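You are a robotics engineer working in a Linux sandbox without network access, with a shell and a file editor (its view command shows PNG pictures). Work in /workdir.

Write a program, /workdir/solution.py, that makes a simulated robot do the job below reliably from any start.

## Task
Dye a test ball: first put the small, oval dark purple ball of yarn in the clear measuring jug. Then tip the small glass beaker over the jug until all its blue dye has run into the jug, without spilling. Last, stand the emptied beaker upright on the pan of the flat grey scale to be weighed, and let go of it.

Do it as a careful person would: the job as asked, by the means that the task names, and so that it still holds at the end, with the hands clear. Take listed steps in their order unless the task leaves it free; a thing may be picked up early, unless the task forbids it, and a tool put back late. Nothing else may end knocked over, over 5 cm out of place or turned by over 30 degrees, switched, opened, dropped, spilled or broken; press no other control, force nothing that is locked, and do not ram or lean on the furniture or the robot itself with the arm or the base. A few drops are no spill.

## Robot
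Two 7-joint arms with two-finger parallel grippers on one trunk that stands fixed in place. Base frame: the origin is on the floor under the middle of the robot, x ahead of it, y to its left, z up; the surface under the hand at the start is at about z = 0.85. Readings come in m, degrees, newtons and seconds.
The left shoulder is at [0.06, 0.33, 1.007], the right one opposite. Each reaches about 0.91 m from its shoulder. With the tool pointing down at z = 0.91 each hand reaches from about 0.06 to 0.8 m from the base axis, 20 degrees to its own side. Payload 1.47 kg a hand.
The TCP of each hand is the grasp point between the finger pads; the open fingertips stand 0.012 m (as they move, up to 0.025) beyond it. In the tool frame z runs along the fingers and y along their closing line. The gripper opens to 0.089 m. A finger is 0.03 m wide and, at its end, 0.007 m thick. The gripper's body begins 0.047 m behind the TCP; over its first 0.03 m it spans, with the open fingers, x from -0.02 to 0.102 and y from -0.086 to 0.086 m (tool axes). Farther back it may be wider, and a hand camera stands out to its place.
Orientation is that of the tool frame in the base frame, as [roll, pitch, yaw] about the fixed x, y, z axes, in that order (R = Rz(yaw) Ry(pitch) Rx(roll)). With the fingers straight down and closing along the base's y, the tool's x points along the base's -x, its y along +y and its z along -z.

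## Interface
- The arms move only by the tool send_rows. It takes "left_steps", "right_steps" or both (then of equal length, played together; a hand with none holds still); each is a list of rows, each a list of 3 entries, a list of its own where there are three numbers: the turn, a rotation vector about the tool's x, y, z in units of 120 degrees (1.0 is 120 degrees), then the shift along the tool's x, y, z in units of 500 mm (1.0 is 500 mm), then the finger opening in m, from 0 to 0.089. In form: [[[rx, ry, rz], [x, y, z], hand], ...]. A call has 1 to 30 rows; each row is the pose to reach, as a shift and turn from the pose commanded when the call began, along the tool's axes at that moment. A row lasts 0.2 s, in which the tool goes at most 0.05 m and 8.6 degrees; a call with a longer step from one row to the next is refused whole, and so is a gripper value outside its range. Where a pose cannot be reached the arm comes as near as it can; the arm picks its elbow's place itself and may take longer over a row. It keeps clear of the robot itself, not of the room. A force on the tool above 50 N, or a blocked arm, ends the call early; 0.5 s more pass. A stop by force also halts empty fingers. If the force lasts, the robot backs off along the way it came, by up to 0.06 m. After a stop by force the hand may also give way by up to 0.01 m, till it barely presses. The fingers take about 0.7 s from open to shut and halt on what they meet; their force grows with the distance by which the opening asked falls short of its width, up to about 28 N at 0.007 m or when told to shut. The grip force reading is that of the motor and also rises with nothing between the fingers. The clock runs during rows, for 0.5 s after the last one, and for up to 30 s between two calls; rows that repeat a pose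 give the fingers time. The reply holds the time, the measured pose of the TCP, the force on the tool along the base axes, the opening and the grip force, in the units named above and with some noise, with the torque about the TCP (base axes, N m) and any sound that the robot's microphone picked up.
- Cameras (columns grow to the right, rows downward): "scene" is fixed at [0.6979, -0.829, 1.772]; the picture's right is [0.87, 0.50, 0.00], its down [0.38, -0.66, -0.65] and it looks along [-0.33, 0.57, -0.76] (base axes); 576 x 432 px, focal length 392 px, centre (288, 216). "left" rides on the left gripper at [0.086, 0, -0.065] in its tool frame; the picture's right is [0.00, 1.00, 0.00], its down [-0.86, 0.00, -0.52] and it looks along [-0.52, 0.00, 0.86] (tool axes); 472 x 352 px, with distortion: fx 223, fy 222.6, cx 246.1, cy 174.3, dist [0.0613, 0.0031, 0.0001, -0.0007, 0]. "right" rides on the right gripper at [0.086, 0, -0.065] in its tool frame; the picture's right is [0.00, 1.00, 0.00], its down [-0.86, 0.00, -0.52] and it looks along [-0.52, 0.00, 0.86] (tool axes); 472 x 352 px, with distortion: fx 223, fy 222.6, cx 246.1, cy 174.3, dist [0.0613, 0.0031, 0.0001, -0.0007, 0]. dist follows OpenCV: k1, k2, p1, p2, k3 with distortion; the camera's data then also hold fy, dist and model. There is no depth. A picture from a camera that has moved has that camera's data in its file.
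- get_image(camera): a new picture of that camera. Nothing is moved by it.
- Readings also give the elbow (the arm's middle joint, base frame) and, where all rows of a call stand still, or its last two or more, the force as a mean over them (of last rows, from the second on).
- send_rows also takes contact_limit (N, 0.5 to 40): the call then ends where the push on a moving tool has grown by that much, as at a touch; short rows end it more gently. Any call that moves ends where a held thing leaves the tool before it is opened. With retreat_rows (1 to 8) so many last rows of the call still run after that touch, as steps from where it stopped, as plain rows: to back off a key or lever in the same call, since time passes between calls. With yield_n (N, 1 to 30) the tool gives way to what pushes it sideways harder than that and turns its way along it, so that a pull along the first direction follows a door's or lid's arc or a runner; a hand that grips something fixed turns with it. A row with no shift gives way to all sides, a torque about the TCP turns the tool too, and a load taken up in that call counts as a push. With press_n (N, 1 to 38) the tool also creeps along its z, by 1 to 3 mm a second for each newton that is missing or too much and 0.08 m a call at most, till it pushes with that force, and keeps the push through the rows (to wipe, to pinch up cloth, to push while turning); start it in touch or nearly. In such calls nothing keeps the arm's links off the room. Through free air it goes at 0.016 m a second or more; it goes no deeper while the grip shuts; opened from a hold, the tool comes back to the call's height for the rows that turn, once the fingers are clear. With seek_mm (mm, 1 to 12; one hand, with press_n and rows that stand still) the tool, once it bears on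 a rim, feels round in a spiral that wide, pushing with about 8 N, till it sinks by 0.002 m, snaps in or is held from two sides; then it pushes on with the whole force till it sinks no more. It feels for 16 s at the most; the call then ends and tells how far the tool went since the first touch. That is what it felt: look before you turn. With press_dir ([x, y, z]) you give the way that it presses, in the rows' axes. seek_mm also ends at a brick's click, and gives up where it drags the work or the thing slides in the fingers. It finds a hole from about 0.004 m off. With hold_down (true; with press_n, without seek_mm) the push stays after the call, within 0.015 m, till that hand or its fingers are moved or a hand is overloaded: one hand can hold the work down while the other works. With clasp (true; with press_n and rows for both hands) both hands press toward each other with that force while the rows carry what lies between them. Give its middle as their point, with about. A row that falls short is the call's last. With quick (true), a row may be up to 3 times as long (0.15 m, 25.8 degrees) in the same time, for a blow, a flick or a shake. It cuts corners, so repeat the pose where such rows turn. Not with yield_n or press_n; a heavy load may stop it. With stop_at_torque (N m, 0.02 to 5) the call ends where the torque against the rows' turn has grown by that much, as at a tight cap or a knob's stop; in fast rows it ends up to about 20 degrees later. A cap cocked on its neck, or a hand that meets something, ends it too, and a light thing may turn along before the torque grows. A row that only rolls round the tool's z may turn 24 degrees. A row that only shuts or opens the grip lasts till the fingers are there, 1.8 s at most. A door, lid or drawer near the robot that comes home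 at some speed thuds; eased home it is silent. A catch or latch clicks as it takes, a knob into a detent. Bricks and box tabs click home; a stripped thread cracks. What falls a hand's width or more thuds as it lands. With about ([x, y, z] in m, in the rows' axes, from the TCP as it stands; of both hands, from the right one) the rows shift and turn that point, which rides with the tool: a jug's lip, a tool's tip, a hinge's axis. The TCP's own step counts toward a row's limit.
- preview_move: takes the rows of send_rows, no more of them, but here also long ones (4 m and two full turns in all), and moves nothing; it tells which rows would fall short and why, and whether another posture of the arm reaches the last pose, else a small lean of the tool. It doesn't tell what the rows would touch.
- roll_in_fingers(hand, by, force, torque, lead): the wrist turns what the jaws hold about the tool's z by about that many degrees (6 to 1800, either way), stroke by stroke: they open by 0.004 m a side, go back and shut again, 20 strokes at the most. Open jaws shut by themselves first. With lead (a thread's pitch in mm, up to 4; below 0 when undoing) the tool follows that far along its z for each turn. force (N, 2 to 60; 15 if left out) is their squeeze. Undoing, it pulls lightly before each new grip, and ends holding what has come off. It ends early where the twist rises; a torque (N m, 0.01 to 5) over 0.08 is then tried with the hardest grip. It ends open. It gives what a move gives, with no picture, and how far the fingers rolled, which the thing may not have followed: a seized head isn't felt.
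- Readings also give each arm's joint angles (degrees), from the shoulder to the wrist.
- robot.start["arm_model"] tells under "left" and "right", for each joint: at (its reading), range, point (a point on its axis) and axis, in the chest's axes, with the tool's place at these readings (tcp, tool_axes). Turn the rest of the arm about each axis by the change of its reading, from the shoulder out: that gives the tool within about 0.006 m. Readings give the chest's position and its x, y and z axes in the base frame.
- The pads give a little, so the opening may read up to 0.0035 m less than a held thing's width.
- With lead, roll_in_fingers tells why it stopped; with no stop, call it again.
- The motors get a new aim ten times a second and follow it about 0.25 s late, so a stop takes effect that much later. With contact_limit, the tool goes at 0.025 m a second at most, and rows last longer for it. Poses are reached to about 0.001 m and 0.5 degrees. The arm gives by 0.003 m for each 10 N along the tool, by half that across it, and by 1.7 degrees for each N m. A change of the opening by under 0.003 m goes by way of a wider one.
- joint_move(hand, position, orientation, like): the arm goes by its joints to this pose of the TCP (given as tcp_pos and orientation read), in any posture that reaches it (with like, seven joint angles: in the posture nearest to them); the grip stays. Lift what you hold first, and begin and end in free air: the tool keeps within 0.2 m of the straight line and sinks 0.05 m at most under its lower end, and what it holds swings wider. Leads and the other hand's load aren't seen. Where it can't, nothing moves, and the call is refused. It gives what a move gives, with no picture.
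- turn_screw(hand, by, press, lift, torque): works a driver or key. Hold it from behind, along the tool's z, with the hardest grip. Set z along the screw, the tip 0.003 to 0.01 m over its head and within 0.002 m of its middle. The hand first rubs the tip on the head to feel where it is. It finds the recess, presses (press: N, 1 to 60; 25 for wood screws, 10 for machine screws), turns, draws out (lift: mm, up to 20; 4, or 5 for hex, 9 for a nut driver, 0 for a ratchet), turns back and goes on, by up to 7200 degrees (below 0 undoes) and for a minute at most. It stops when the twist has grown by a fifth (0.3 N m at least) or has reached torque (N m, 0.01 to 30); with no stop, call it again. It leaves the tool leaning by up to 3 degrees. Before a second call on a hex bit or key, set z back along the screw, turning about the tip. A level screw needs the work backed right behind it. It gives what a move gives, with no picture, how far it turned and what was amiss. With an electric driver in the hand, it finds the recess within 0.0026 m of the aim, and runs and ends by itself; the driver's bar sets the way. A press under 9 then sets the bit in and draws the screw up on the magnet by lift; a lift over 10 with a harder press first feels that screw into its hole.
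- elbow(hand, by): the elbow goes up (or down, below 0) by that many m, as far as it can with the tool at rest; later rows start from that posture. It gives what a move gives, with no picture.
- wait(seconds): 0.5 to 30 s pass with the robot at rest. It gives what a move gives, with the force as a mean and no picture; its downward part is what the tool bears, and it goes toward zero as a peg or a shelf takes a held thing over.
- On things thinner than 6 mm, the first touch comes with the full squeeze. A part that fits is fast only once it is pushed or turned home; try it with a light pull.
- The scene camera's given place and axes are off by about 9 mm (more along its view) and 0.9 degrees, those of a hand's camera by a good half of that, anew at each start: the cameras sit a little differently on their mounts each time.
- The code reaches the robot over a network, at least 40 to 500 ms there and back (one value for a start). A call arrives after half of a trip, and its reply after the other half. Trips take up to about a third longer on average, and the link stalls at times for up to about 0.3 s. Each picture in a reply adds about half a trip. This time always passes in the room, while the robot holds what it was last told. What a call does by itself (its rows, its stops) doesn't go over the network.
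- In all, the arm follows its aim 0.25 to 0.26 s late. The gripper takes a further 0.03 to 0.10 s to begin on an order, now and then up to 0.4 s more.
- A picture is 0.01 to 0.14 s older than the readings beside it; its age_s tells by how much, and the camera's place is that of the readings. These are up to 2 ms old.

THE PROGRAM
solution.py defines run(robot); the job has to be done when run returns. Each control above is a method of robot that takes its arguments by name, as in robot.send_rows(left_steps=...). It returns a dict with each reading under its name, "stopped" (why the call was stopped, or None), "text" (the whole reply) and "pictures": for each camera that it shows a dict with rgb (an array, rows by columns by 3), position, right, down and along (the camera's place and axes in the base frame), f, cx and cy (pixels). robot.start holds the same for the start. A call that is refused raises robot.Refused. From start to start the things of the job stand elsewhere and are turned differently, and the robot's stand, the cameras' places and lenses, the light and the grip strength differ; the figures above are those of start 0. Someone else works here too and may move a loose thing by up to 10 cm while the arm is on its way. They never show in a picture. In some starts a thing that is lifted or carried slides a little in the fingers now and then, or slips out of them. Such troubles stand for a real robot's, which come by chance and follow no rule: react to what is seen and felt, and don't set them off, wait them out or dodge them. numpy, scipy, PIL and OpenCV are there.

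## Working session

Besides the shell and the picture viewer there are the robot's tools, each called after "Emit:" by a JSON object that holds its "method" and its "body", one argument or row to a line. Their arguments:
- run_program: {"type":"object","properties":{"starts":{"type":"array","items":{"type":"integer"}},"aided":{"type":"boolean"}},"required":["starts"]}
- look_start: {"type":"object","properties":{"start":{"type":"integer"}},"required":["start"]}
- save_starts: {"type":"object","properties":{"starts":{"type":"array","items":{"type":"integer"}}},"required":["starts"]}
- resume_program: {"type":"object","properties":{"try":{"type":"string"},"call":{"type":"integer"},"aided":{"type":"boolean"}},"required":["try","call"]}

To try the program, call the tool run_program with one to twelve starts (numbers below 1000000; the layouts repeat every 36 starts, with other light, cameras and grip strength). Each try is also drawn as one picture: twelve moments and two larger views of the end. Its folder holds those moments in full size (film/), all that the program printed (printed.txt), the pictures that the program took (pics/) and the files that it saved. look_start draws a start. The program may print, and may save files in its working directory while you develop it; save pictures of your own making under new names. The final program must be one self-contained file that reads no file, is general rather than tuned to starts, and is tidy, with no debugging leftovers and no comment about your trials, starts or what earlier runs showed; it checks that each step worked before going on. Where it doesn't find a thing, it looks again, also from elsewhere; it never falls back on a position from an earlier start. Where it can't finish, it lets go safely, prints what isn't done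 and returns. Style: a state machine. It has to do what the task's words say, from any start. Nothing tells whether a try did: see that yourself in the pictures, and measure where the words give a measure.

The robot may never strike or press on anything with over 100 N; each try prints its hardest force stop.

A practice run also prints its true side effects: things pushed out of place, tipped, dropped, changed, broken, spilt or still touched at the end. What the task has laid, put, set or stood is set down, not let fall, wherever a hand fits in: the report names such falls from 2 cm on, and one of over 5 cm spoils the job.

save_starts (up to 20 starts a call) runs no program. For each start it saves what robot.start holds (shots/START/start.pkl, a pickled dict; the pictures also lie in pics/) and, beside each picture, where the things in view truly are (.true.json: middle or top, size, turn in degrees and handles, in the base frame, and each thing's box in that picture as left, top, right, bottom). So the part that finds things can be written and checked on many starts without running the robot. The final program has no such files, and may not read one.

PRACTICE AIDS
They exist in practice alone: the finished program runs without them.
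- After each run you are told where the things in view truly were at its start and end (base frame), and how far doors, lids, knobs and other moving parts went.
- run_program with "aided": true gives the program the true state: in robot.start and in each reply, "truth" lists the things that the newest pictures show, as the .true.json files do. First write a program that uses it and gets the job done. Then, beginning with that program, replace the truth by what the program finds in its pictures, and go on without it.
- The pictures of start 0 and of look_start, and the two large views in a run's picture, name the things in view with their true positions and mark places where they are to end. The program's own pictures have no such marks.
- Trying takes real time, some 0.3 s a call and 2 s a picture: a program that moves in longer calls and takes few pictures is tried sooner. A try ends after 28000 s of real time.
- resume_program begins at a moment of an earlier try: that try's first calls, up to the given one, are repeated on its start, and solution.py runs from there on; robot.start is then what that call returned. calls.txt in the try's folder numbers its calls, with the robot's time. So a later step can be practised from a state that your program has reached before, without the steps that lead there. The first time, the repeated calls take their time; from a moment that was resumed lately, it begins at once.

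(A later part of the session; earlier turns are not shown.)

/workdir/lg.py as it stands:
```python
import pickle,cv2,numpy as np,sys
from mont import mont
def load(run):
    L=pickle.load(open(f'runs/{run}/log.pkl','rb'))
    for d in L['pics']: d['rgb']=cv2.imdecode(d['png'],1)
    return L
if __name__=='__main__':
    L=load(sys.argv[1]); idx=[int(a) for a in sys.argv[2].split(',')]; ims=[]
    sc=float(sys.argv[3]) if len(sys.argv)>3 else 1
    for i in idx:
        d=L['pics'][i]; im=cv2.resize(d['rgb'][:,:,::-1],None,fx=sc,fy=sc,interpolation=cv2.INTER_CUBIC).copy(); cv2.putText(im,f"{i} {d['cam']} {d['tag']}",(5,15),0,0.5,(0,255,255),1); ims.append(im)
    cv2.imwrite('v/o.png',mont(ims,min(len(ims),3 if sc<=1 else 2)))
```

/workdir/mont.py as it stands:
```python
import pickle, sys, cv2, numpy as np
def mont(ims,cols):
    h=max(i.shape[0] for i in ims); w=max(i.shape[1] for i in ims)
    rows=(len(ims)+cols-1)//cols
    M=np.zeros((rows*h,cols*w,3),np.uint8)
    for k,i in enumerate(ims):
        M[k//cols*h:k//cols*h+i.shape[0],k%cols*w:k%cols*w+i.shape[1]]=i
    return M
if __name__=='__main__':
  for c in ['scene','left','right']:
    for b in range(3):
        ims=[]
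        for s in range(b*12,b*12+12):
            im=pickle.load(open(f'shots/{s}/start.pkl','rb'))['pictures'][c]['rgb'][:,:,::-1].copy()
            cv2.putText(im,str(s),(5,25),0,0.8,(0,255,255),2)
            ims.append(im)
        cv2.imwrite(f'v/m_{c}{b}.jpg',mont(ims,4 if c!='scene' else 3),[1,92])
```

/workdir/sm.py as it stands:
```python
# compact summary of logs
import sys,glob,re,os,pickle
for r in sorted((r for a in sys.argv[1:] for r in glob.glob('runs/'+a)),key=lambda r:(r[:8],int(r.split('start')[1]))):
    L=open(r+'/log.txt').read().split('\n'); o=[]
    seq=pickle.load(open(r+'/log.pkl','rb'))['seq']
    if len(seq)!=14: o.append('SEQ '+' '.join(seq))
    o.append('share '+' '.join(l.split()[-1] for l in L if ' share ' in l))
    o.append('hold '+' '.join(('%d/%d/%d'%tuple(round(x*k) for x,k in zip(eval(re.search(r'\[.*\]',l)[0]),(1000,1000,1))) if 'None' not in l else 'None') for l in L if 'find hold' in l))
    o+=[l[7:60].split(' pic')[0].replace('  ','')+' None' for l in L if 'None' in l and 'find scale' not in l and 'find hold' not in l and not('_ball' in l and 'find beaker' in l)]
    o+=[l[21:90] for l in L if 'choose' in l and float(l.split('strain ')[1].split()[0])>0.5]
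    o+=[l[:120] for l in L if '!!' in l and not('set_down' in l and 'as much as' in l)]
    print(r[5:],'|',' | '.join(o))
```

Emit:
{"method": "run_program", "body": {
  "starts": [10,11,14,15,16,19,20,22,24,25,26,28],
  "aided": false
}}

```text
start 10: the program ran to its end; ended at 157 s after 118 calls; force stops 0; side effects: none; picture: runs/014_start10/film.png
truly, at the start (base frame, m): damson yarn ball middle [0.384, 0.33, 0.869], turned -90.0 degrees; measuring jug middle [0.283, 0.102, 0.922], turned -112.0 degrees; dye beaker middle [0.388, -0.134, 0.897], turned -111.0 degrees; yarn scale pan top [0.608, -0.349, 0.868], turned -86.0 degrees
truly, at the end (base frame, m): damson yarn ball middle [0.271, 0.129, 0.882], turned -34.0 degrees; measuring jug middle [0.283, 0.102, 0.922], turned -112.0 degrees; dye beaker middle [0.61, -0.351, 0.915], turned -177.0 degrees; yarn scale pan top [0.608, -0.349, 0.868], turned -86.0 degrees; yarn scale middle [0.59, -0.35, 0.859], turned -86.0 degrees; yarn scale tare button middle [0.508, -0.411, 0.869], slid to -0.0 (shut 0.0, open 0.002); lint roller drum middle [0.608, -0.499, 0.876], turned to -0.0 degrees (shut 0.0, open 360.0); lint roller middle [0.552, -0.499, 0.876], turned 0.0 degrees; stapler arm middle [0.711, -0.55, 0.891], turned to -0.0 degrees (shut 0.0, open 9.0); stapler middle [0.71, -0.55, 0.866], turned 10.0 degrees; bottle yarn ball middle [0.887, -0.363, 0.895], turned 30.0 degrees; heather yarn ball middle [0.887, -0.457, 0.895], turned 70.0 degrees; ball basket middle [0.93, -0.41, 0.915], turned -90.0 degrees; rust yarn cop middle [0.485, 0.575, 0.876], turned 83.0 degrees; moss yarn ball middle [0.794, -0.056, 0.879], turned -172.0 degrees; madder yarn ball middle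 [0.973, -0.316, 0.895], turned -90.0 degrees
truly, parts that move: yarn scale tare button slides from 0 (shut) to 2 (open) mm: -0 at the start, -0 to -0 on the way, -0 at the end; lint roller drum turns from 0 (shut) to 360 (open) degrees: -0 at the start, -0 to -0 on the way, -0 at the end; stapler arm turns from 0 (shut) to 9 (open) degrees: -0 at the start, -0 to -0 on the way, -0 at the end
pour: the right hand's move ended early: it fell short
Done: the ball in the jug, the dye poured into the jug, the beaker standing on the scale

start 11: the program ran to its end; ended at 181 s after 115 calls; force stops 0; side effects: none; picture: runs/014_start11/film.png
truly, at the start (base frame, m): damson yarn ball middle [0.433, 0.23, 0.869], turned -90.0 degrees; measuring jug middle [0.392, -0.001, 0.922], turned 52.0 degrees; dye beaker middle [0.485, -0.276, 0.897], turned -109.0 degrees; yarn scale pan top [0.658, -0.449, 0.868], turned -86.0 degrees
truly, at the end (base frame, m): damson yarn ball middle [0.394, 0.007, 0.882], turned 61.0 degrees; measuring jug middle [0.392, 0.0, 0.922], turned 52.0 degrees; dye beaker middle [0.664, -0.449, 0.915], turned -159.0 degrees; yarn scale pan top [0.658, -0.449, 0.868], turned -86.0 degrees; yarn scale middle [0.64, -0.45, 0.859], turned -86.0 degrees; yarn scale tare button middle [0.558, -0.511, 0.869], slid to -0.0 (shut 0.0, open 0.002); lint roller drum middle [0.658, -0.599, 0.876], turned to -0.0 degrees (shut 0.0, open 360.0); lint roller middle [0.602, -0.599, 0.876], turned 0.0 degrees; stapler arm middle [0.761, -0.65, 0.891], turned to -0.0 degrees (shut 0.0, open 9.0); stapler middle [0.76, -0.65, 0.866], turned 10.0 degrees; bottle yarn ball middle [0.937, -0.463, 0.895], turned 30.0 degrees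; heather yarn ball middle [0.937, -0.557, 0.895], turned 70.0 degrees; threaded madder yarn cop middle [0.7, -0.84, 1.018], turned -90.0 degrees; ball basket middle [0.98, -0.51, 0.915], turned -90.0 degrees; moss yarn ball middle [0.844, -0.156, 0.879], turned -172.0 degrees; charcoal marl yarn cop middle [0.806, -0.11, 0.925], turned 80.0 degrees
truly, parts that move: yarn scale tare button slides from 0 (shut) to 2 (open) mm: -0 at the start, -0 to -0 on the way, -0 at the end; lint roller drum turns from 0 (shut) to 360 (open) degrees: -0 at the start, -0 to -0 on the way, -0 at the end; stapler arm turns from 0 (shut) to 9 (open) degrees: -0 at the start, -0 to -0 on the way, -0 at the end
Done: the ball in the jug, the dye poured into the jug, the beaker standing on the scale

start 14: the program ran to its end; ended at 190 s after 184 calls; force stops 0; side effects: dye beaker tipped; spilled 138 ml or g; dye beaker was dropped, not set down; something was spilt; picture: runs/014_start14/film.png
truly, at the start (base frame, m): damson yarn ball middle [0.434, 0.28, 0.869], turned -90.0 degrees; measuring jug middle [0.438, 0.001, 0.922], turned -47.0 degrees; dye beaker middle [0.329, -0.193, 0.897], turned -177.0 degrees; yarn scale pan top [0.658, -0.399, 0.868], turned -86.0 degrees
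truly, at the end (base frame, m): damson yarn ball middle [0.43, 0.012, 0.873], turned -131.0 degrees; measuring jug middle [0.438, 0.001, 0.922], turned -47.0 degrees; dye beaker middle [0.306, -0.33, 0.883], turned 150.0 degrees; yarn scale pan top [0.658, -0.399, 0.868], turned -86.0 degrees; navy yarn ball middle [0.606, 0.026, 0.873], turned -173.0 degrees; silver marl yarn cop middle [0.737, 0.032, 0.919], turned 83.0 degrees; shaggy cream yarn cop middle [0.736, 0.102, 0.901], turned 66.0 degrees; denim heather yarn cop middle [0.705, -0.015, 0.875], turned -70.0 degrees; cornflower blue yarn cop middle [0.781, 0.177, 0.882], turned -87.0 degrees; maroon yarn cop middle [0.699, 0.327, 0.873], turned -6.0 degrees
truly, parts that move: yarn scale tare button slides from 0 (shut) to 2 (open) mm: -0 at the start, -0 to -0 on the way, -0 at the end; lint roller drum turns from 0 (shut) to 360 (open) degrees: -0 at the start, -0 to -0 on the way, -0 at the end; stapler arm turns from 0 (shut) to 9 (open) degrees: -0 at the start, -0 to -0 on the way, -0 at the end
put_back: the right hand's move ended early: stopped in row 11 (right hand): the held thing left the tool; the commanded pose is now the measured one
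reach_beaker: the beaker is nowhere to be seen
reach_beaker: the beaker is nowhere to be seen
reach_beaker: the beaker is nowhere to be seen
reach_beaker: tried 4 times
Not done: the dye poured into the jug, the beaker standing on the scale

start 15: the program ran to its end; ended at 354 s after 213 calls; force stops 0; side effects: none; picture: runs/014_start15/film.png
truly, at the start (base frame, m): damson yarn ball middle [0.434, 0.28, 0.869], turned -90.0 degrees; measuring jug middle [0.4, 0.119, 0.922], turned 99.0 degrees; dye beaker middle [0.539, -0.2, 0.897], turned 71.0 degrees; yarn scale pan top [0.658, -0.399, 0.868], turned -86.0 degrees
truly, at the end (base frame, m): damson yarn ball middle [0.396, 0.111, 0.882], turned 55.0 degrees; measuring jug middle [0.4, 0.119, 0.922], turned 99.0 degrees; dye beaker middle [0.658, -0.393, 0.915], turned -2.0 degrees; yarn scale pan top [0.658, -0.399, 0.868], turned -86.0 degrees; yarn scale middle [0.64, -0.4, 0.859], turned -86.0 degrees; yarn scale tare button middle [0.558, -0.461, 0.869], slid to -0.0 (shut 0.0, open 0.002); lint roller drum middle [0.658, -0.549, 0.876], turned to -0.0 degrees (shut 0.0, open 360.0); lint roller middle [0.602, -0.549, 0.876], turned 0.0 degrees; stapler arm middle [0.761, -0.6, 0.891], turned to -0.0 degrees (shut 0.0, open 9.0); stapler middle [0.76, -0.6, 0.866], turned 10.0 degrees; bottle yarn ball middle [0.937, -0.413, 0.895], turned 30.0 degrees; heather yarn ball middle [0.937, -0.507, 0.895], turned 70.0 degrees; rust yarn cop middle [0.535, 0.525, 0.876], turned 83.0 degrees; ball basket middle [0.98, -0.46, 0.915], turned -90.0 degrees; moss yarn ball middle [0.844, -0.106, 0.879], turned -172.0 degrees; charcoal marl yarn cop middle [0.806, -0.06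, 0.925], turned 80.0 degrees
truly, parts that move: lint roller drum turns from 0 (shut) to 360 (open) degrees: -0 at the start, -0 to -0 on the way, -0 at the end; stapler arm turns from 0 (shut) to 9 (open) degrees: -0 at the start, -0 to -0 on the way, -0 at the end; yarn scale tare button slides from 0 (shut) to 2 (open) mm: -0 at the start, -0 to -0 on the way, -0 at the end
grasp_beaker: the right hand's move ended early: stopped in row 14 (right hand): the held thing left the tool; the commanded pose is now the measured one
Done: the ball in the jug, the dye poured into the jug, the beaker standing on the scale

start 16: the program ran to its end; ended at 166 s after 115 calls; force stops 0; side effects: none; picture: runs/014_start16/film.png
truly, at the start (base frame, m): damson yarn ball middle [0.484, 0.33, 0.869], turned -90.0 degrees; measuring jug middle [0.38, 0.064, 0.922], turned -152.0 degrees; dye beaker middle [0.499, -0.163, 0.897], turned -177.0 degrees; yarn scale pan top [0.708, -0.349, 0.868], turned -86.0 degrees
truly, at the end (base frame, m): damson yarn ball middle [0.396, 0.091, 0.882], turned 71.0 degrees; measuring jug middle [0.38, 0.064, 0.922], turned -152.0 degrees; dye beaker middle [0.712, -0.351, 0.915], turned 143.0 degrees; yarn scale tare button middle [0.608, -0.411, 0.869], slid to -0.0 (shut 0.0, open 0.002); yarn scale middle [0.69, -0.35, 0.859], turned -86.0 degrees; lint roller middle [0.652, -0.499, 0.876], turned 0.0 degrees; lint roller drum middle [0.708, -0.499, 0.876], turned to -0.0 degrees (shut 0.0, open 360.0); stapler arm middle [0.811, -0.55, 0.891], turned to -0.0 degrees (shut 0.0, open 9.0); stapler middle [0.81, -0.55, 0.866], turned 10.0 degrees; bottle yarn ball middle [0.987, -0.363, 0.895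], turned 30.0 degrees; threaded madder yarn cop middle [0.75, -0.74, 1.018], turned -90.0 degrees; heather yarn ball middle [0.987, -0.457, 0.895], turned 70.0 degrees; ball basket middle [1.03, -0.41, 0.915], turned -90.0 degrees; wad of wool waste middle [0.46, -0.665, 0.857], turned -90.0 degrees
truly, parts that move: yarn scale tare button slides from 0 (shut) to 2 (open) mm: -0 at the start, -0 to -0 on the way, -0 at the end; lint roller drum turns from 0 (shut) to 360 (open) degrees: -0 at the start, -0 to -0 on the way, -0 at the end; stapler arm turns from 0 (shut) to 9 (open) degrees: -0 at the start, -0 to -0 on the way, -0 at the end
Done: the ball in the jug, the dye poured into the jug, the beaker standing on the scale

start 19: the program ran to its end; ended at 199 s after 115 calls; force stops 0; side effects: none; picture: runs/014_start19/film.png
truly, at the start (base frame, m): damson yarn ball middle [0.433, 0.28, 0.869], turned -90.0 degrees; measuring jug middle [0.414, 0.062, 0.922], turned -9.0 degrees; dye beaker middle [0.561, -0.145, 0.897], turned -26.0 degrees; yarn scale pan top [0.658, -0.399, 0.868], turned -86.0 degrees
truly, at the end (base frame, m): damson yarn ball middle [0.407, 0.084, 0.882], turned -118.0 degrees; measuring jug middle [0.414, 0.062, 0.922], turned -9.0 degrees; dye beaker middle [0.661, -0.396, 0.915], turned -101.0 degrees; yarn scale pan top [0.658, -0.399, 0.868], turned -86.0 degrees; yarn scale middle [0.64, -0.4, 0.859], turned -86.0 degrees; yarn scale tare button middle [0.558, -0.461, 0.869], slid to -0.0 (shut 0.0, open 0.002); lint roller drum middle [0.658, -0.549, 0.876], turned to -0.0 degrees (shut 0.0, open 360.0); lint roller middle [0.602, -0.549, 0.876], turned 0.0 degrees; stapler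 arm middle [0.761, -0.6, 0.891], turned to -0.0 degrees (shut 0.0, open 9.0); stapler middle [0.76, -0.6, 0.866], turned 10.0 degrees; bottle yarn ball middle [0.937, -0.413, 0.895], turned 30.0 degrees; heather yarn ball middle [0.937, -0.507, 0.895], turned 70.0 degrees; threaded madder yarn cop middle [0.7, -0.79, 1.018], turned -90.0 degrees; rust yarn cop middle [0.535, 0.525, 0.876], turned 83.0 degrees; ball basket middle [0.98, -0.46, 0.915], turned -90.0 degrees; moss yarn ball middle [0.844, -0.106, 0.879], turned -172.0 degrees
truly, parts that move: yarn scale tare button slides from 0 (shut) to 2 (open) mm: -0 at the start, -0 to -0 on the way, -0 at the end; lint roller drum turns from 0 (shut) to 360 (open) degrees: -0 at the start, -0 to -0 on the way, -0 at the end; stapler arm turns from 0 (shut) to 9 (open) degrees: -0 at the start, -0 to -0 on the way, -0 at the end
Done: the ball in the jug, the dye poured into the jug, the beaker standing on the scale

start 20: the program ran to its end; ended at 210 s after 116 calls; force stops 0; side effects: none; picture: runs/014_start20/film.png
truly, at the start (base frame, m): damson yarn ball middle [0.384, 0.28, 0.869], turned -90.0 degrees; measuring jug middle [0.254, -0.036, 0.922], turned -136.0 degrees; dye beaker middle [0.381, -0.289, 0.897], turned -63.0 degrees; yarn scale pan top [0.608, -0.399, 0.868], turned -86.0 degrees; navy yarn ball middle [0.556, 0.026, 0.873], turned -173.0 degrees; silver marl yarn cop middle [0.687, 0.032, 0.919], turned 83.0 degrees; shaggy cream yarn cop middle [0.686, 0.102, 0.901], turned 66.0 degrees; denim heather yarn cop middle [0.655, -0.015, 0.875], turned -70.0 degrees
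truly, at the end (base frame, m): damson yarn ball middle [0.244, -0.028, 0.882], turned 8.0 degrees; measuring jug middle [0.254, -0.036, 0.922], turned -136.0 degrees; dye beaker middle [0.609, -0.397, 0.915], turned 148.0 degrees; yarn scale pan top [0.608, -0.399, 0.868], turned -86.0 degrees; yarn scale middle [0.59, -0.4, 0.859], turned -86.0 degrees; yarn scale tare button middle [0.508, -0.461, 0.869], slid to -0.0 (shut 0.0, open 0.002); lint roller drum middle [0.608, -0.549, 0.876], turned to -0.0 degrees (shut 0.0, open 360.0); lint roller middle [0.552, -0.549, 0.876], turned 0.0 degrees; stapler arm middle [0.711, -0.6, 0.891], turned to -0.0 degrees (shut 0.0, open 9.0); stapler middle [0.71, -0.6, 0.866], turned 10.0 degrees; bottle yarn ball middle [0.887, -0.413, 0.895], turned 30.0 degrees; heather yarn ball middle [0.887, -0.507, 0.895], turned 70.0 degrees; ball basket middle [0.93, -0.46, 0.915], turned -90.0 degrees; moss yarn ball middle [0.794, -0.106, 0.879], turned -172.0 degrees; charcoal marl yarn cop middle [0.756, -0.06, 0.925], turned 80.0 degrees; threaded madder yarn cop middle [0.65, -0.79, 1.018], turned -90.0 degrees
truly, parts that move: yarn scale tare button slides from 0 (shut) to 2 (open) mm: -0 at the start, -0 to -0 on the way, -0 at the end; lint roller drum turns from 0 (shut) to 360 (open) degrees: -0 at the start, -0 to -0 on the way, -0 at the end; stapler arm turns from 0 (shut) to 9 (open) degrees: -0 at the start, -0 to -0 on the way, -0 at the end
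Done: the ball in the jug, the dye poured into the jug, the beaker standing on the scale

start 22: the program ran to its end; ended at 166 s after 115 calls; force stops 0; side effects: none; picture: runs/014_start22/film.png
truly, at the start (base frame, m): damson yarn ball middle [0.484, 0.28, 0.869], turned -90.0 degrees; measuring jug middle [0.47, 0.021, 0.922], turned -167.0 degrees; dye beaker middle [0.37, -0.314, 0.897], turned -20.0 degrees; yarn scale pan top [0.708, -0.399, 0.868], turned -86.0 degrees
truly, at the end (base frame, m): damson yarn ball middle [0.478, 0.048, 0.882], turned 97.0 degrees; measuring jug middle [0.47, 0.021, 0.922], turned -167.0 degrees; dye beaker middle [0.705, -0.391, 0.915], turned -81.0 degrees; yarn scale pan top [0.708, -0.399, 0.868], turned -86.0 degrees; yarn scale middle [0.69, -0.4, 0.859], turned -86.0 degrees; yarn scale tare button middle [0.608, -0.461, 0.869], slid to -0.0 (shut 0.0, open 0.002); lint roller middle [0.652, -0.549, 0.876], turned 0.0 degrees; lint roller drum middle [0.708, -0.549, 0.876], turned to -0.0 degrees (shut 0.0, open 360.0); stapler arm middle [0.811, -0.6, 0.891], turned to -0.0 degrees (shut 0.0, open 9.0); stapler middle [0.81, -0.6, 0.866], turned 10.0 degrees; bottle yarn ball middle [0.987, -0.413, 0.895], turned 30.0 degrees; heather yarn ball middle [0.987, -0.507, 0.895], turned 70.0 degrees; threaded madder yarn cop middle [0.75, -0.79, 1.018], turned -90.0 degrees; rust yarn cop middle [0.585, 0.525, 0.876], turned 83.0 degrees; ball basket middle [1.03, -0.46, 0.915], turned -90.0 degrees; moss yarn ball middle [0.894, -0.106, 0.879], turned -172.0 degrees
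truly, parts that move: yarn scale tare button slides from 0 (shut) to 2 (open) mm: -0 at the start, -0 to -0 on the way, -0 at the end; lint roller drum turns from 0 (shut) to 360 (open) degrees: -0 at the start, -0 to -0 on the way, -0 at the end; stapler arm turns from 0 (shut) to 9 (open) degrees: -0 at the start, -0 to -0 on the way, -0 at the end
Done: the ball in the jug, the dye poured into the jug, the beaker standing on the scale

start 24: the program ran to its end; ended at 163 s after 115 calls; force stops 0; side effects: none; picture: runs/014_start24/film.png
truly, at the start (base frame, m): damson yarn ball middle [0.483, 0.28, 0.869], turned -90.0 degrees; measuring jug middle [0.382, 0.074, 0.922], turned -164.0 degrees; dye beaker middle [0.575, -0.191, 0.897], turned 6.0 degrees; yarn scale pan top [0.708, -0.399, 0.868], turned -86.0 degrees
truly, at the end (base frame, m): damson yarn ball middle [0.402, 0.094, 0.882], turned 61.0 degrees; measuring jug middle [0.382, 0.074, 0.922], turned -164.0 degrees; dye beaker middle [0.708, -0.395, 0.915], turned -14.0 degrees; yarn scale pan top [0.708, -0.399, 0.868], turned -86.0 degrees; yarn scale middle [0.69, -0.4, 0.859], turned -86.0 degrees; yarn scale tare button middle [0.608, -0.461, 0.869], slid to -0.0 (shut 0.0, open 0.002); lint roller middle [0.652, -0.549, 0.876], turned 0.0 degrees; lint roller drum middle [0.708, -0.549, 0.876], turned to -0.0 degrees (shut 0.0, open 360.0); stapler arm middle [0.811, -0.6, 0.891], turned to -0.0 degrees (shut 0.0, open 9.0); stapler middle [0.81, -0.6, 0.866], turned 10.0 degrees; bottle yarn ball middle [0.987, -0.413, 0.895], turned 30.0 degrees; rust yarn cop middle [0.585, 0.525, 0.876], turned 83.0 degrees; threaded madder yarn cop middle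 [0.75, -0.79, 1.018], turned -90.0 degrees; heather yarn ball middle [0.987, -0.507, 0.895], turned 70.0 degrees; ball basket middle [1.03, -0.46, 0.915], turned -90.0 degrees; wad of wool waste middle [0.46, -0.715, 0.857], turned -90.0 degrees
truly, parts that move: yarn scale tare button slides from 0 (shut) to 2 (open) mm: -0 at the start, -0 to -0 on the way, -0 at the end; lint roller drum turns from 0 (shut) to 360 (open) degrees: -0 at the start, -0 to -0 on the way, -0 at the end; stapler arm turns from 0 (shut) to 9 (open) degrees: -0 at the start, -0 to -0 on the way, -0 at the end
Done: the ball in the jug, the dye poured into the jug, the beaker standing on the scale

start 25: the program ran to its end; ended at 179 s after 122 calls; force stops 0; side effects: none; picture: runs/014_start25/film.png
truly, at the start (base frame, m): damson yarn ball middle [0.433, 0.23, 0.869], turned -90.0 degrees; measuring jug middle [0.338, 0.099, 0.922], turned 164.0 degrees; dye beaker middle [0.385, -0.225, 0.897], turned 46.0 degrees; yarn scale pan top [0.658, -0.449, 0.868], turned -86.0 degrees
truly, at the end (base frame, m): damson yarn ball middle [0.353, 0.02, 0.882], turned 71.0 degrees; measuring jug middle [0.334, 0.003, 0.922], turned 166.0 degrees; dye beaker middle [0.654, -0.445, 0.915], turned -17.0 degrees; yarn scale pan top [0.658, -0.449, 0.868], turned -86.0 degrees; yarn scale middle [0.64, -0.45, 0.859], turned -86.0 degrees; yarn scale tare button middle [0.558, -0.511, 0.869], slid to -0.0 (shut 0.0, open 0.002); lint roller drum middle [0.658, -0.599, 0.876], turned to -0.0 degrees (shut 0.0, open 360.0); lint roller middle [0.602, -0.599, 0.876], turned 0.0 degrees; stapler arm middle [0.761, -0.65, 0.891], turned to -0.0 degrees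 (shut 0.0, open 9.0); stapler middle [0.76, -0.65, 0.866], turned 10.0 degrees; bottle yarn ball middle [0.937, -0.463, 0.895], turned 30.0 degrees; heather yarn ball middle [0.937, -0.557, 0.895], turned 70.0 degrees; threaded madder yarn cop middle [0.7, -0.84, 1.018], turned -90.0 degrees; ball basket middle [0.98, -0.51, 0.915], turned -90.0 degrees; rust yarn cop middle [0.535, 0.475, 0.876], turned 83.0 degrees; moss yarn ball middle [0.844, -0.156, 0.879], turned -172.0 degrees
truly, parts that move: yarn scale tare button slides from 0 (shut) to 2 (open) mm: -0 at the start, -0 to -0 on the way, -0 at the end; lint roller drum turns from 0 (shut) to 360 (open) degrees: -0 at the start, -0 to -0 on the way, -0 at the end; stapler arm turns from 0 (shut) to 9 (open) degrees: -0 at the start, -0 to -0 on the way, -0 at the end
Done: the ball in the jug, the dye poured into the jug, the beaker standing on the scale

start 26: the program ran to its end; ended at 160 s after 115 calls; force stops 0; side effects: none; picture: runs/014_start26/film.png
truly, at the start (base frame, m): damson yarn ball middle [0.484, 0.33, 0.869], turned -90.0 degrees; measuring jug middle [0.4, 0.052, 0.922], turned -36.0 degrees; dye beaker middle [0.429, -0.322, 0.897], turned 119.0 degrees; yarn scale pan top [0.708, -0.349, 0.868], turned -86.0 degrees
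truly, at the end (base frame, m): damson yarn ball middle [0.399, 0.081, 0.882], turned 66.0 degrees; measuring jug middle [0.4, 0.052, 0.922], turned -36.0 degrees; dye beaker middle [0.704, -0.349, 0.915], turned 78.0 degrees; yarn scale pan top [0.708, -0.349, 0.868], turned -86.0 degrees; yarn scale middle [0.69, -0.35, 0.859], turned -86.0 degrees; yarn scale tare button middle [0.608, -0.411, 0.869], slid to -0.0 (shut 0.0, open 0.002); lint roller drum middle [0.708, -0.499, 0.876], turned to -0.0 degrees (shut 0.0, open 360.0); lint roller middle [0.652, -0.499, 0.876], turned 0.0 degrees; stapler arm middle [0.811, -0.55, 0.891], turned to -0.0 degrees (shut 0.0, open 9.0); stapler middle [0.81, -0.55, 0.866], turned 10.0 degrees; bottle yarn ball middle [0.987, -0.363, 0.895], turned 30.0 degrees; heather yarn ball middle [0.987, -0.457, 0.895], turned 70.0 degrees; ball basket middle [1.03, -0.41, 0.915], turned -90.0 degrees; moss yarn ball middle [0.894, -0.056, 0.879], turned -172.0 degrees; rust yarn cop middle [0.585, 0.575, 0.876], turned 83.0 degrees; charcoal marl yarn cop middle [0.856, -0.01, 0.925], turned 80.0 degrees
truly, parts that move: yarn scale tare button slides from 0 (shut) to 2 (open) mm: -0 at the start, -0 to -0 on the way, -0 at the end; lint roller drum turns from 0 (shut) to 360 (open) degrees: -0 at the start, -0 to -0 on the way, -0 at the end; stapler arm turns from 0 (shut) to 9 (open) degrees: -0 at the start, -0 to -0 on the way, -0 at the end
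Done: the ball in the jug, the dye poured into the jug, the beaker standing on the scale

start 28: the program ran to its end; ended at 178 s after 121 calls; force stops 0; side effects: none; picture: runs/014_start28/film.png
truly, at the start (base frame, m): damson yarn ball middle [0.484, 0.28, 0.869], turned -90.0 degrees; measuring jug middle [0.449, 0.009, 0.922], turned 109.0 degrees; dye beaker middle [0.438, -0.339, 0.897], turned -154.0 degrees; yarn scale pan top [0.708, -0.399, 0.868], turned -86.0 degrees
truly, at the end (base frame, m): damson yarn ball middle [0.46, 0.015, 0.882], turned 69.0 degrees; measuring jug middle [0.449, 0.009, 0.922], turned 109.0 degrees; dye beaker middle [0.438, -0.341, 0.897], turned 166.0 degrees; yarn scale pan top [0.708, -0.399, 0.868], turned -86.0 degrees; yarn scale tare button middle [0.608, -0.461, 0.869], slid to -0.0 (shut 0.0, open 0.002); lint roller middle [0.652, -0.549, 0.876], turned 0.0 degrees; yarn scale middle [0.69, -0.4, 0.859], turned -86.0 degrees; wad of wool waste middle [0.345, -0.705, 0.857], turned 10.0 degrees; wad of wool waste middle [0.46, -0.715, 0.857], turned -90.0 degrees; wad of wool waste middle [0.4, -0.735, 0.857], turned -40.0 degrees; lint roller drum middle [0.708, -0.549, 0.876], turned to -0.0 degrees (shut 0.0, open 360.0); rust yarn cop middle [0.585, 0.525, 0.876], turned 83.0 degrees
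truly, parts that move: yarn scale tare button slides from 0 (shut) to 2 (open) mm: -0 at the start, -0 to -0 on the way, -0 at the end; lint roller drum turns from 0 (shut) to 360 (open) degrees: -0 at the start, -0 to -0 on the way, -0 at the end; stapler arm turns from 0 (shut) to 9 (open) degrees: -0 at the start, -0 to -0 on the way, -0 at the end
carry_beaker: no clear way to set the beaker down
carry_beaker: no clear way to look at the scale
carry_beaker: no clear way to look at the scale
carry_beaker: tried 4 times
Not done: the beaker standing on the scale
```

```bash
cd /workdir && python3 sm.py '014_*' | cut -c1-900; grep -A22 "grasp_beaker  right 2 " runs/014_start14/log.txt | cut -c1-170
```

```text
014_start10 | SEQ survey reach_ball grasp_ball carry_ball lower_ball check_ball reach_beaker grasp_beaker carry_dye pour recover check_dye carry_beaker set_down check_beaker | share 0.38 0.82 | hold 4/68/1 4/69/0 3/70/0 4/70/-6 6/69/-3 5/69/-4 |  120.2 pour          !! right hand out of reach, approached as far as the arm can: row 23 (row 23: the arm would meet th |  124.6 pour          !! right hand out of reach, approached as far as the arm can: row 1 (row 1: the arm would meet the 
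014_start11 | share 0.39 0.59 | hold 4/70/0 5/70/1 3/70/0 3/71/0 7/71/-2 4/70/-1
014_start14 | SEQ survey reach_ball grasp_ball carry_ball lower_ball check_ball reach_beaker grasp_beaker carry_dye put_back recover reach_beaker recover reach_beaker recover reach_beaker recover give_up | share 0.57 | hold 1/104/16 5/69/-27 | reach_beakerfind beaker None | reach_beakerfind beaker None | reach_beakerfind beaker None | reach_beakerfind beaker None | reach_beakerfind beaker None | reach_beakerfind beaker None | reach_beakerfind beaker None | reach_beakerfind beaker None | reach_beakerfind beaker None | reach_beakerfind beaker None | reach_beakerfind beaker None | reach_beakerfind beaker None | reach_beakerfind beaker None | reach_beakerfind beaker None | reach_beakerfind beaker None | reach_beakerfind beaker None | reach_beakerfind beaker None | reach_beakerfind beaker None | reach_beakerfind beaker None | reach_beakerfind beaker None | reach_beakerfind beaker None |  113.
014_start15 | SEQ survey reach_ball reach_ball grasp_ball carry_ball lower_ball check_ball reach_beaker reach_beaker grasp_beaker recover reach_beaker grasp_beaker carry_dye put_back reach_beaker grasp_beaker carry_dye pour check_dye carry_beaker set_down check_beaker | share 0.57 0.72 | hold 4/92/-1 3/92/-3 2/73/-3 0/72/-3 0/72/-3 -1/73/-3 1/72/-4 -1/72/-3 |  148.5 grasp_beaker  !! stopped in row 14 (right hand): the held thing left the tool; the commanded pose is now the meas |  211.3 put_back      !! stopped in row 12 (right hand): the force on the tool changed by as much as was asked; the comma |  214.5 put_back      !! stopped in row 3 (right hand): the force on the tool changed by as much as was asked; the comman |  217.8 put_back      !! stopped in row 3 (right hand): the force on the tool changed by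 as much as was asked; the comman |  221.3 put_back      !! stopped in row 4 (righ
014_start16 | share 0.57 0.46 | hold 3/70/-1 5/70/1 4/71/0 8/70/0 12/71/-2 12/70/-1 |   63.3 lower_ball    !! heard: thud
014_start19 | share 0.41 0.47 | hold 4/70/2 2/69/0 4/71/2 2/70/0 0/74/-5 -1/75/-6
014_start20 | share 0.41 0.88 | hold 5/70/2 1/74/-2 0/76/-3 1/74/-2 0/77/-4 0/78/-4 |   76.7 lower_ball    !! heard: thud
014_start22 | share 0.41 0.43 | hold 8/74/0 6/79/-3 6/78/-3 7/81/-3 6/80/-4 3/82/-4
014_start24 | share 0.39 0.48 | hold 2/70/0 1/68/2 2/71/-1 2/71/-2 3/70/-1 2/69/1 |   61.2 lower_ball    !! heard: thud
014_start25 | SEQ survey reach_ball reach_ball grasp_ball carry_ball lower_ball check_ball reach_beaker grasp_beaker carry_dye pour check_dye carry_beaker set_down check_beaker | share 0.57 0.58 | hold 7/71/4 4/70/2 2/70/0 2/72/-2 1/74/-4 -2/70/-1 |   72.6 lower_ball    !! heard: thud
014_start26 | share 0.41 0.39 | hold 6/71/0 4/72/-1 3/70/0 6/72/1 2/73/-4 3/72/-3
014_start28 | SEQ survey reach_ball grasp_ball carry_ball lower_ball check_ball reach_beaker grasp_beaker carry_dye pour check_dye carry_beaker set_down carry_beaker recover carry_beaker recover carry_beaker recover give_up put_back | share 0.59 0.46 | hold 4/71/1 3/72/0 4/73/2 4/72/0 7/73/-3 5/71/1 |  171.4 put_back      !! stopped in row 11 (right hand): the force on the tool changed by as much as was asked; the comma
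 101.0 grasp_beaker  right 2 [0.3281, -0.1933, 0.9213] [6, -14, -11, 148, 42, 77, 43] F [-1.1, 0.7, -0.9] w 0.071 26.9
 106.8 grasp_beaker  right 26 [0.3284, -0.1939, 1.1054] [8, -26, -12, 129, 39, 100, 64] F [0.3, 0.8, -1.7] w 0.0633 27.2
 106.8 carry_dye     find hold pic 47 [0.0006, 0.1038, 16.5] 0.3s
 106.8 put_back      choose to set the beaker down [87.88, 0.0] strain 0.00 0.0s
 109.8 put_back      right 8 [0.3268, -0.1891, 1.1058] [0, -42, -14, 149, 56, 88, 71] F [-0.4, -0.3, -2.5] w 0.0633 26.7
 109.8 put_back      find hold pic 50 [0.0047, 0.0688, -27.375] 0.3s
 113.9 put_back      right 11 [0.3255, -0.1936, 0.9456] [-4, -41, 15, 157, 35, 64, 84] F [-2.0, 0.6, 4.6] w 0.0156 27.3
 113.9 put_back      !! stopped in row 11 (right hand): the held thing left the tool; the commanded pose is now the measured one
 116.4 recover       right 10 [0.3256, -0.1956, 1.1009] [-6, -42, 9, 133, 29, 88, 92] F [0.0, -0.3, -1.9] w 0.012 27.6
 118.0 recover       right 2 [0.326, -0.1955, 1.1008] [-6, -42, 9, 133, 29, 87, 92] F [-1.3, 0.1, 0.3] w 0.0886 0.0
 118.0 recover       !! heard: thud
 118.0 reach_beaker  find jug pic 53 ([0.428, 0.013, 0.85], 314, 0.7) 1.3s
 118.0 reach_beaker  choose to watch the jug [75.0, 0.34] strain 0.00 0.0s
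 118.0 reach_beaker  find beaker pic 56 None 0.0s
 123.4 reach_beaker  left 15 [0.3493, 0.1402, 1.2596] [23, -30, 12, 100, -6, 92, 33] F [0.0, 0.2, 0.0] w 0.0886 0.0
 123.4 reach_beaker  find beaker pic 59 None 0.0s
 128.3 reach_beaker  right 20 [0.3688, -0.1992, 1.2611] [14, -34, 9, 105, -3, 89, 22] F [0.3, 0.2, -0.2] w 0.0886 0.2
 128.3 reach_beaker  find beaker pic 62 None 0.0s
 130.9 reach_beaker  left 9 [0.4509, 0.4002, 1.2393] [13, -30, -12, 107, -15, 79, 20] F [0.2, 0.2, 0.2] w 0.0886 0.0
 130.9 reach_beaker  find beaker pic 65 None 0.0s
 133.7 reach_beaker  right 9 [0.5492, -0.4017, 1.2229] [6, -17, -12, 104, -6, 63, 6] F [0.1, 0.2, -0.3] w 0.0886 0.1
 133.7 reach_beaker  find beaker pic 68 None 0.0s
 137.3 reach_beaker  left 10 [0.4797, 0.1225, 1.2014] [29, -6, -3, 87, 0, 88, -4] F [0.8, -0.2, 0.6] w 0.0886 0.1
```

View /workdir/runs/014_start14/film.png

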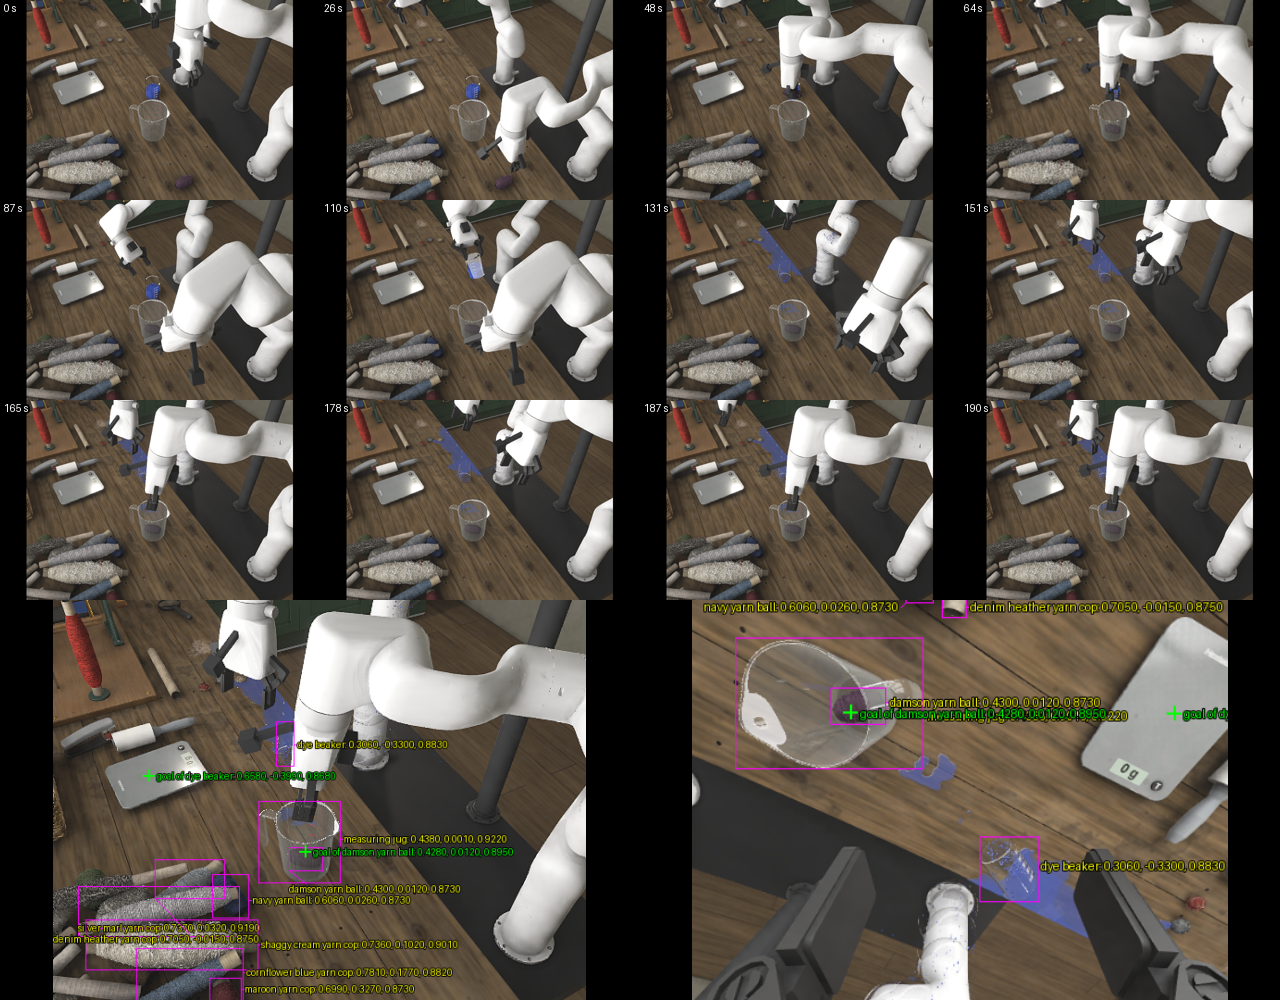

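```bash
cd /workdir && python3 lg.py 014_start14 43,46,49,45,48,50 1; grep "grasp_beaker  right\|put_back\|recover\|carry_dye" runs/014_start15/log.txt | cut -c1-150 | grep -v "find jug\|choose"
```

```text
 119.3 grasp_beaker  right 4 [0.4989, -0.26, 1.0433] [6, -21, -8, 135, 37, 51, 102] F [0.1, -0.3, -0.4] w 0.0889 0.0
 125.7 grasp_beaker  right 4 [0.4989, -0.2606, 0.9806] [14, -18, -18, 145, 61, 42, 75] F [0.0, -0.1, -0.1] w 0.0889 0.1
 133.9 grasp_beaker  right 4 [0.5184, -0.2304, 0.9506] [18, -11, -17, 143, 71, 38, 69] F [0.1, -0.4, 0.7] w 0.0889 0.0
 140.0 grasp_beaker  right 4 [0.54, -0.1982, 0.9211] [20, -3, -15, 139, 82, 36, 63] F [-0.6, 0.1, -0.3] w 0.0889 0.1
 144.9 grasp_beaker  right 2 [0.5398, -0.1984, 0.9212] [20, -2, -15, 139, 82, 36, 63] F [1.0, 0.0, 2.9] w 0.0682 27.6
 148.5 grasp_beaker  right 26 [0.54, -0.1995, 1.0099] [18, -13, -13, 137, 64, 38, 82] F [-0.4, 0.2, 0.7] w 0.0001 20.0
 150.8 recover       right 7 [0.5398, -0.1998, 1.1039] [15, -19, -10, 129, 50, 46, 99] F [-0.7, 0.4, 0.2] w 0.0001 20.2
 152.6 recover       right 2 [0.54, -0.1997, 1.1037] [15, -18, -10, 129, 50, 46, 99] F [-0.8, -0.4, -0.8] w 0.0889 0.0
 167.0 grasp_beaker  right 4 [0.4955, -0.2355, 1.0434] [8, -27, -2, 142, 34, 38, 122] F [0.7, -0.8, -0.3] w 0.0889 0.0
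 173.3 grasp_beaker  right 4 [0.4957, -0.2358, 0.9813] [26, -25, -18, 152, 66, 20, 89] F [-0.6, -0.4, 0.1] w 0.0889 0.1
 181.9 grasp_beaker  right 4 [0.5213, -0.2135, 0.9506] [33, -14, -20, 146, 83, 18, 75] F [-0.2, 0.3, -0.6] w 0.0889 0.1
 188.1 grasp_beaker  right 4 [0.5489, -0.1869, 0.9207] [35, -3, -20, 139, 98, 19, 62] F [-0.1, 0.1, 0.6] w 0.0889 0.1
 193.3 grasp_beaker  right 2 [0.5489, -0.1874, 0.9207] [35, -3, -20, 139, 98, 19, 62] F [0.0, 0.6, -0.4] w 0.0702 28.1
 199.3 grasp_beaker  right 26 [0.5492, -0.1863, 1.1041] [23, -21, -11, 134, 43, 28, 119] F [0.5, 0.2, -2.4] w 0.0701 28.2
 199.3 carry_dye     find hold pic 77 [0.0044, 0.0923, -0.75] 0.3s
 203.6 put_back      right 6 [0.5508, -0.1885, 1.1043] [26, -16, -20, 126, 46, 45, 103] F [0.9, 1.3, -2.7] w 0.0701 28.1
 203.6 put_back      find hold pic 80 [0.0029, 0.0925, -2.625] 0.3s
 208.1 put_back      right 9 [0.5512, -0.1863, 0.9665] [29, -6, -21, 135, 66, 35, 80] F [0.7, 0.0, -2.9] w 0.0701 27.7
 211.3 put_back      right 15 [0.5506, -0.1868, 0.944] [29, -3, -22, 136, 71, 34, 74] F [0.0, 0.3, -2.9] w 0.0701 27.7
 211.3 put_back      !! stopped in row 12 (right hand): the force on the tool changed by as much as was asked; the commanded pose now lies on the row'
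 213.1 put_back      wait [0.24, -0.28, 0.14] [0.1, 0.04, -2.15]
 214.5 put_back      right 7 [0.5507, -0.1866, 0.944] [29, -3, -22, 136, 71, 34, 74] F [-0.3, -0.7, -3.3] w 0.0701 28.1
 214.5 put_back      !! stopped in row 3 (right hand): the force on the tool changed by as much as was asked; the commanded pose now lies on the row's
 216.4 put_back      wait [-0.08, 0.16, 0.01] [-0.09, 0.05, -1.79]
 217.8 put_back      right 7 [0.5504, -0.1861, 0.9439] [29, -3, -21, 136, 72, 35, 73] F [-0.8, -0.3, -2.5] w 0.0701 28.4
 217.8 put_back      !! stopped in row 3 (right hand): the force on the tool changed by as much as was asked; the commanded pose now lies on the row's
 219.7 put_back      wait [-0.01, -0.02, -0.03] [0.02, -0.01, -2.08]
 221.3 put_back      right 7 [0.551, -0.1864, 0.9435] [29, -3, -21, 136, 72, 35, 73] F [-0.2, -0.1, -0.4] w 0.0701 28.3
 221.3 put_back      !! stopped in row 4 (right hand): the force on the tool changed by as much as was asked; the commanded pose now lies on the row's
 223.1 put_back      wait [-0.4, -0.08, 0.21] [-0.25, -0.1, -0.25]
 224.6 put_back      right 2 [0.551, -0.1863, 0.9435] [29, -3, -21, 136, 72, 35, 73] F [0.9, 0.2, 0.2] w 0.0886 0.1
 228.2 put_back      right 14 [0.5127, -0.2452, 1.1054] [17, -24, -19, 131, 42, 52, 101] F [-0.2, -1.2, -0.4] w 0.0886 0.1
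 240.9 grasp_beaker  right 4 [0.5093, -0.2502, 1.0431] [15, -20, -15, 134, 35, 49, 104] F [-1.2, -0.4, -0.2] w 0.0886 0.0
 247.3 grasp_beaker  right 4 [0.5093, -0.2497, 0.9825] [23, -17, -26, 143, 59, 40, 78] F [0.1, 1.0, -0.7] w 0.0886 0.0
 255.3 grasp_beaker  right 4 [0.53, -0.2192, 0.9518] [27, -9, -24, 141, 70, 37, 71] F [0.1, 0.7, -0.1] w 0.0886 0.0
 261.4 grasp_beaker  right 4 [0.5503, -0.1883, 0.9195] [30, 0, -23, 137, 81, 36, 64] F [0.1, 0.7, 0.3] w 0.0886 0.2
 266.2 grasp_beaker  right 2 [0.55, -0.1883, 0.9199] [30, 0, -23, 137, 81, 36, 64] F [-0.1, 0.0, 0.2] w 0.07 27.2
 272.2 grasp_beaker  right 26 [0.5507, -0.1893, 1.1057] [26, -17, -20, 126, 47, 44, 102] F [-0.9, -0.6, -2.8] w 0.07 27.2
 272.2 carry_dye     find hold pic 101 [0.0021, 0.073, -2.625] 0.3s
 281.6 carry_dye     right 22 [0.4502, 0.0819, 1.1039] [32, 42, -8, 44, 48, 118, 68] F [-0.6, 0.5, -2.0] w 0.0691 25.8
 281.6 carry_dye     find hold pic 104 [-0.0005, 0.0718, -2.625] 0.3s
```

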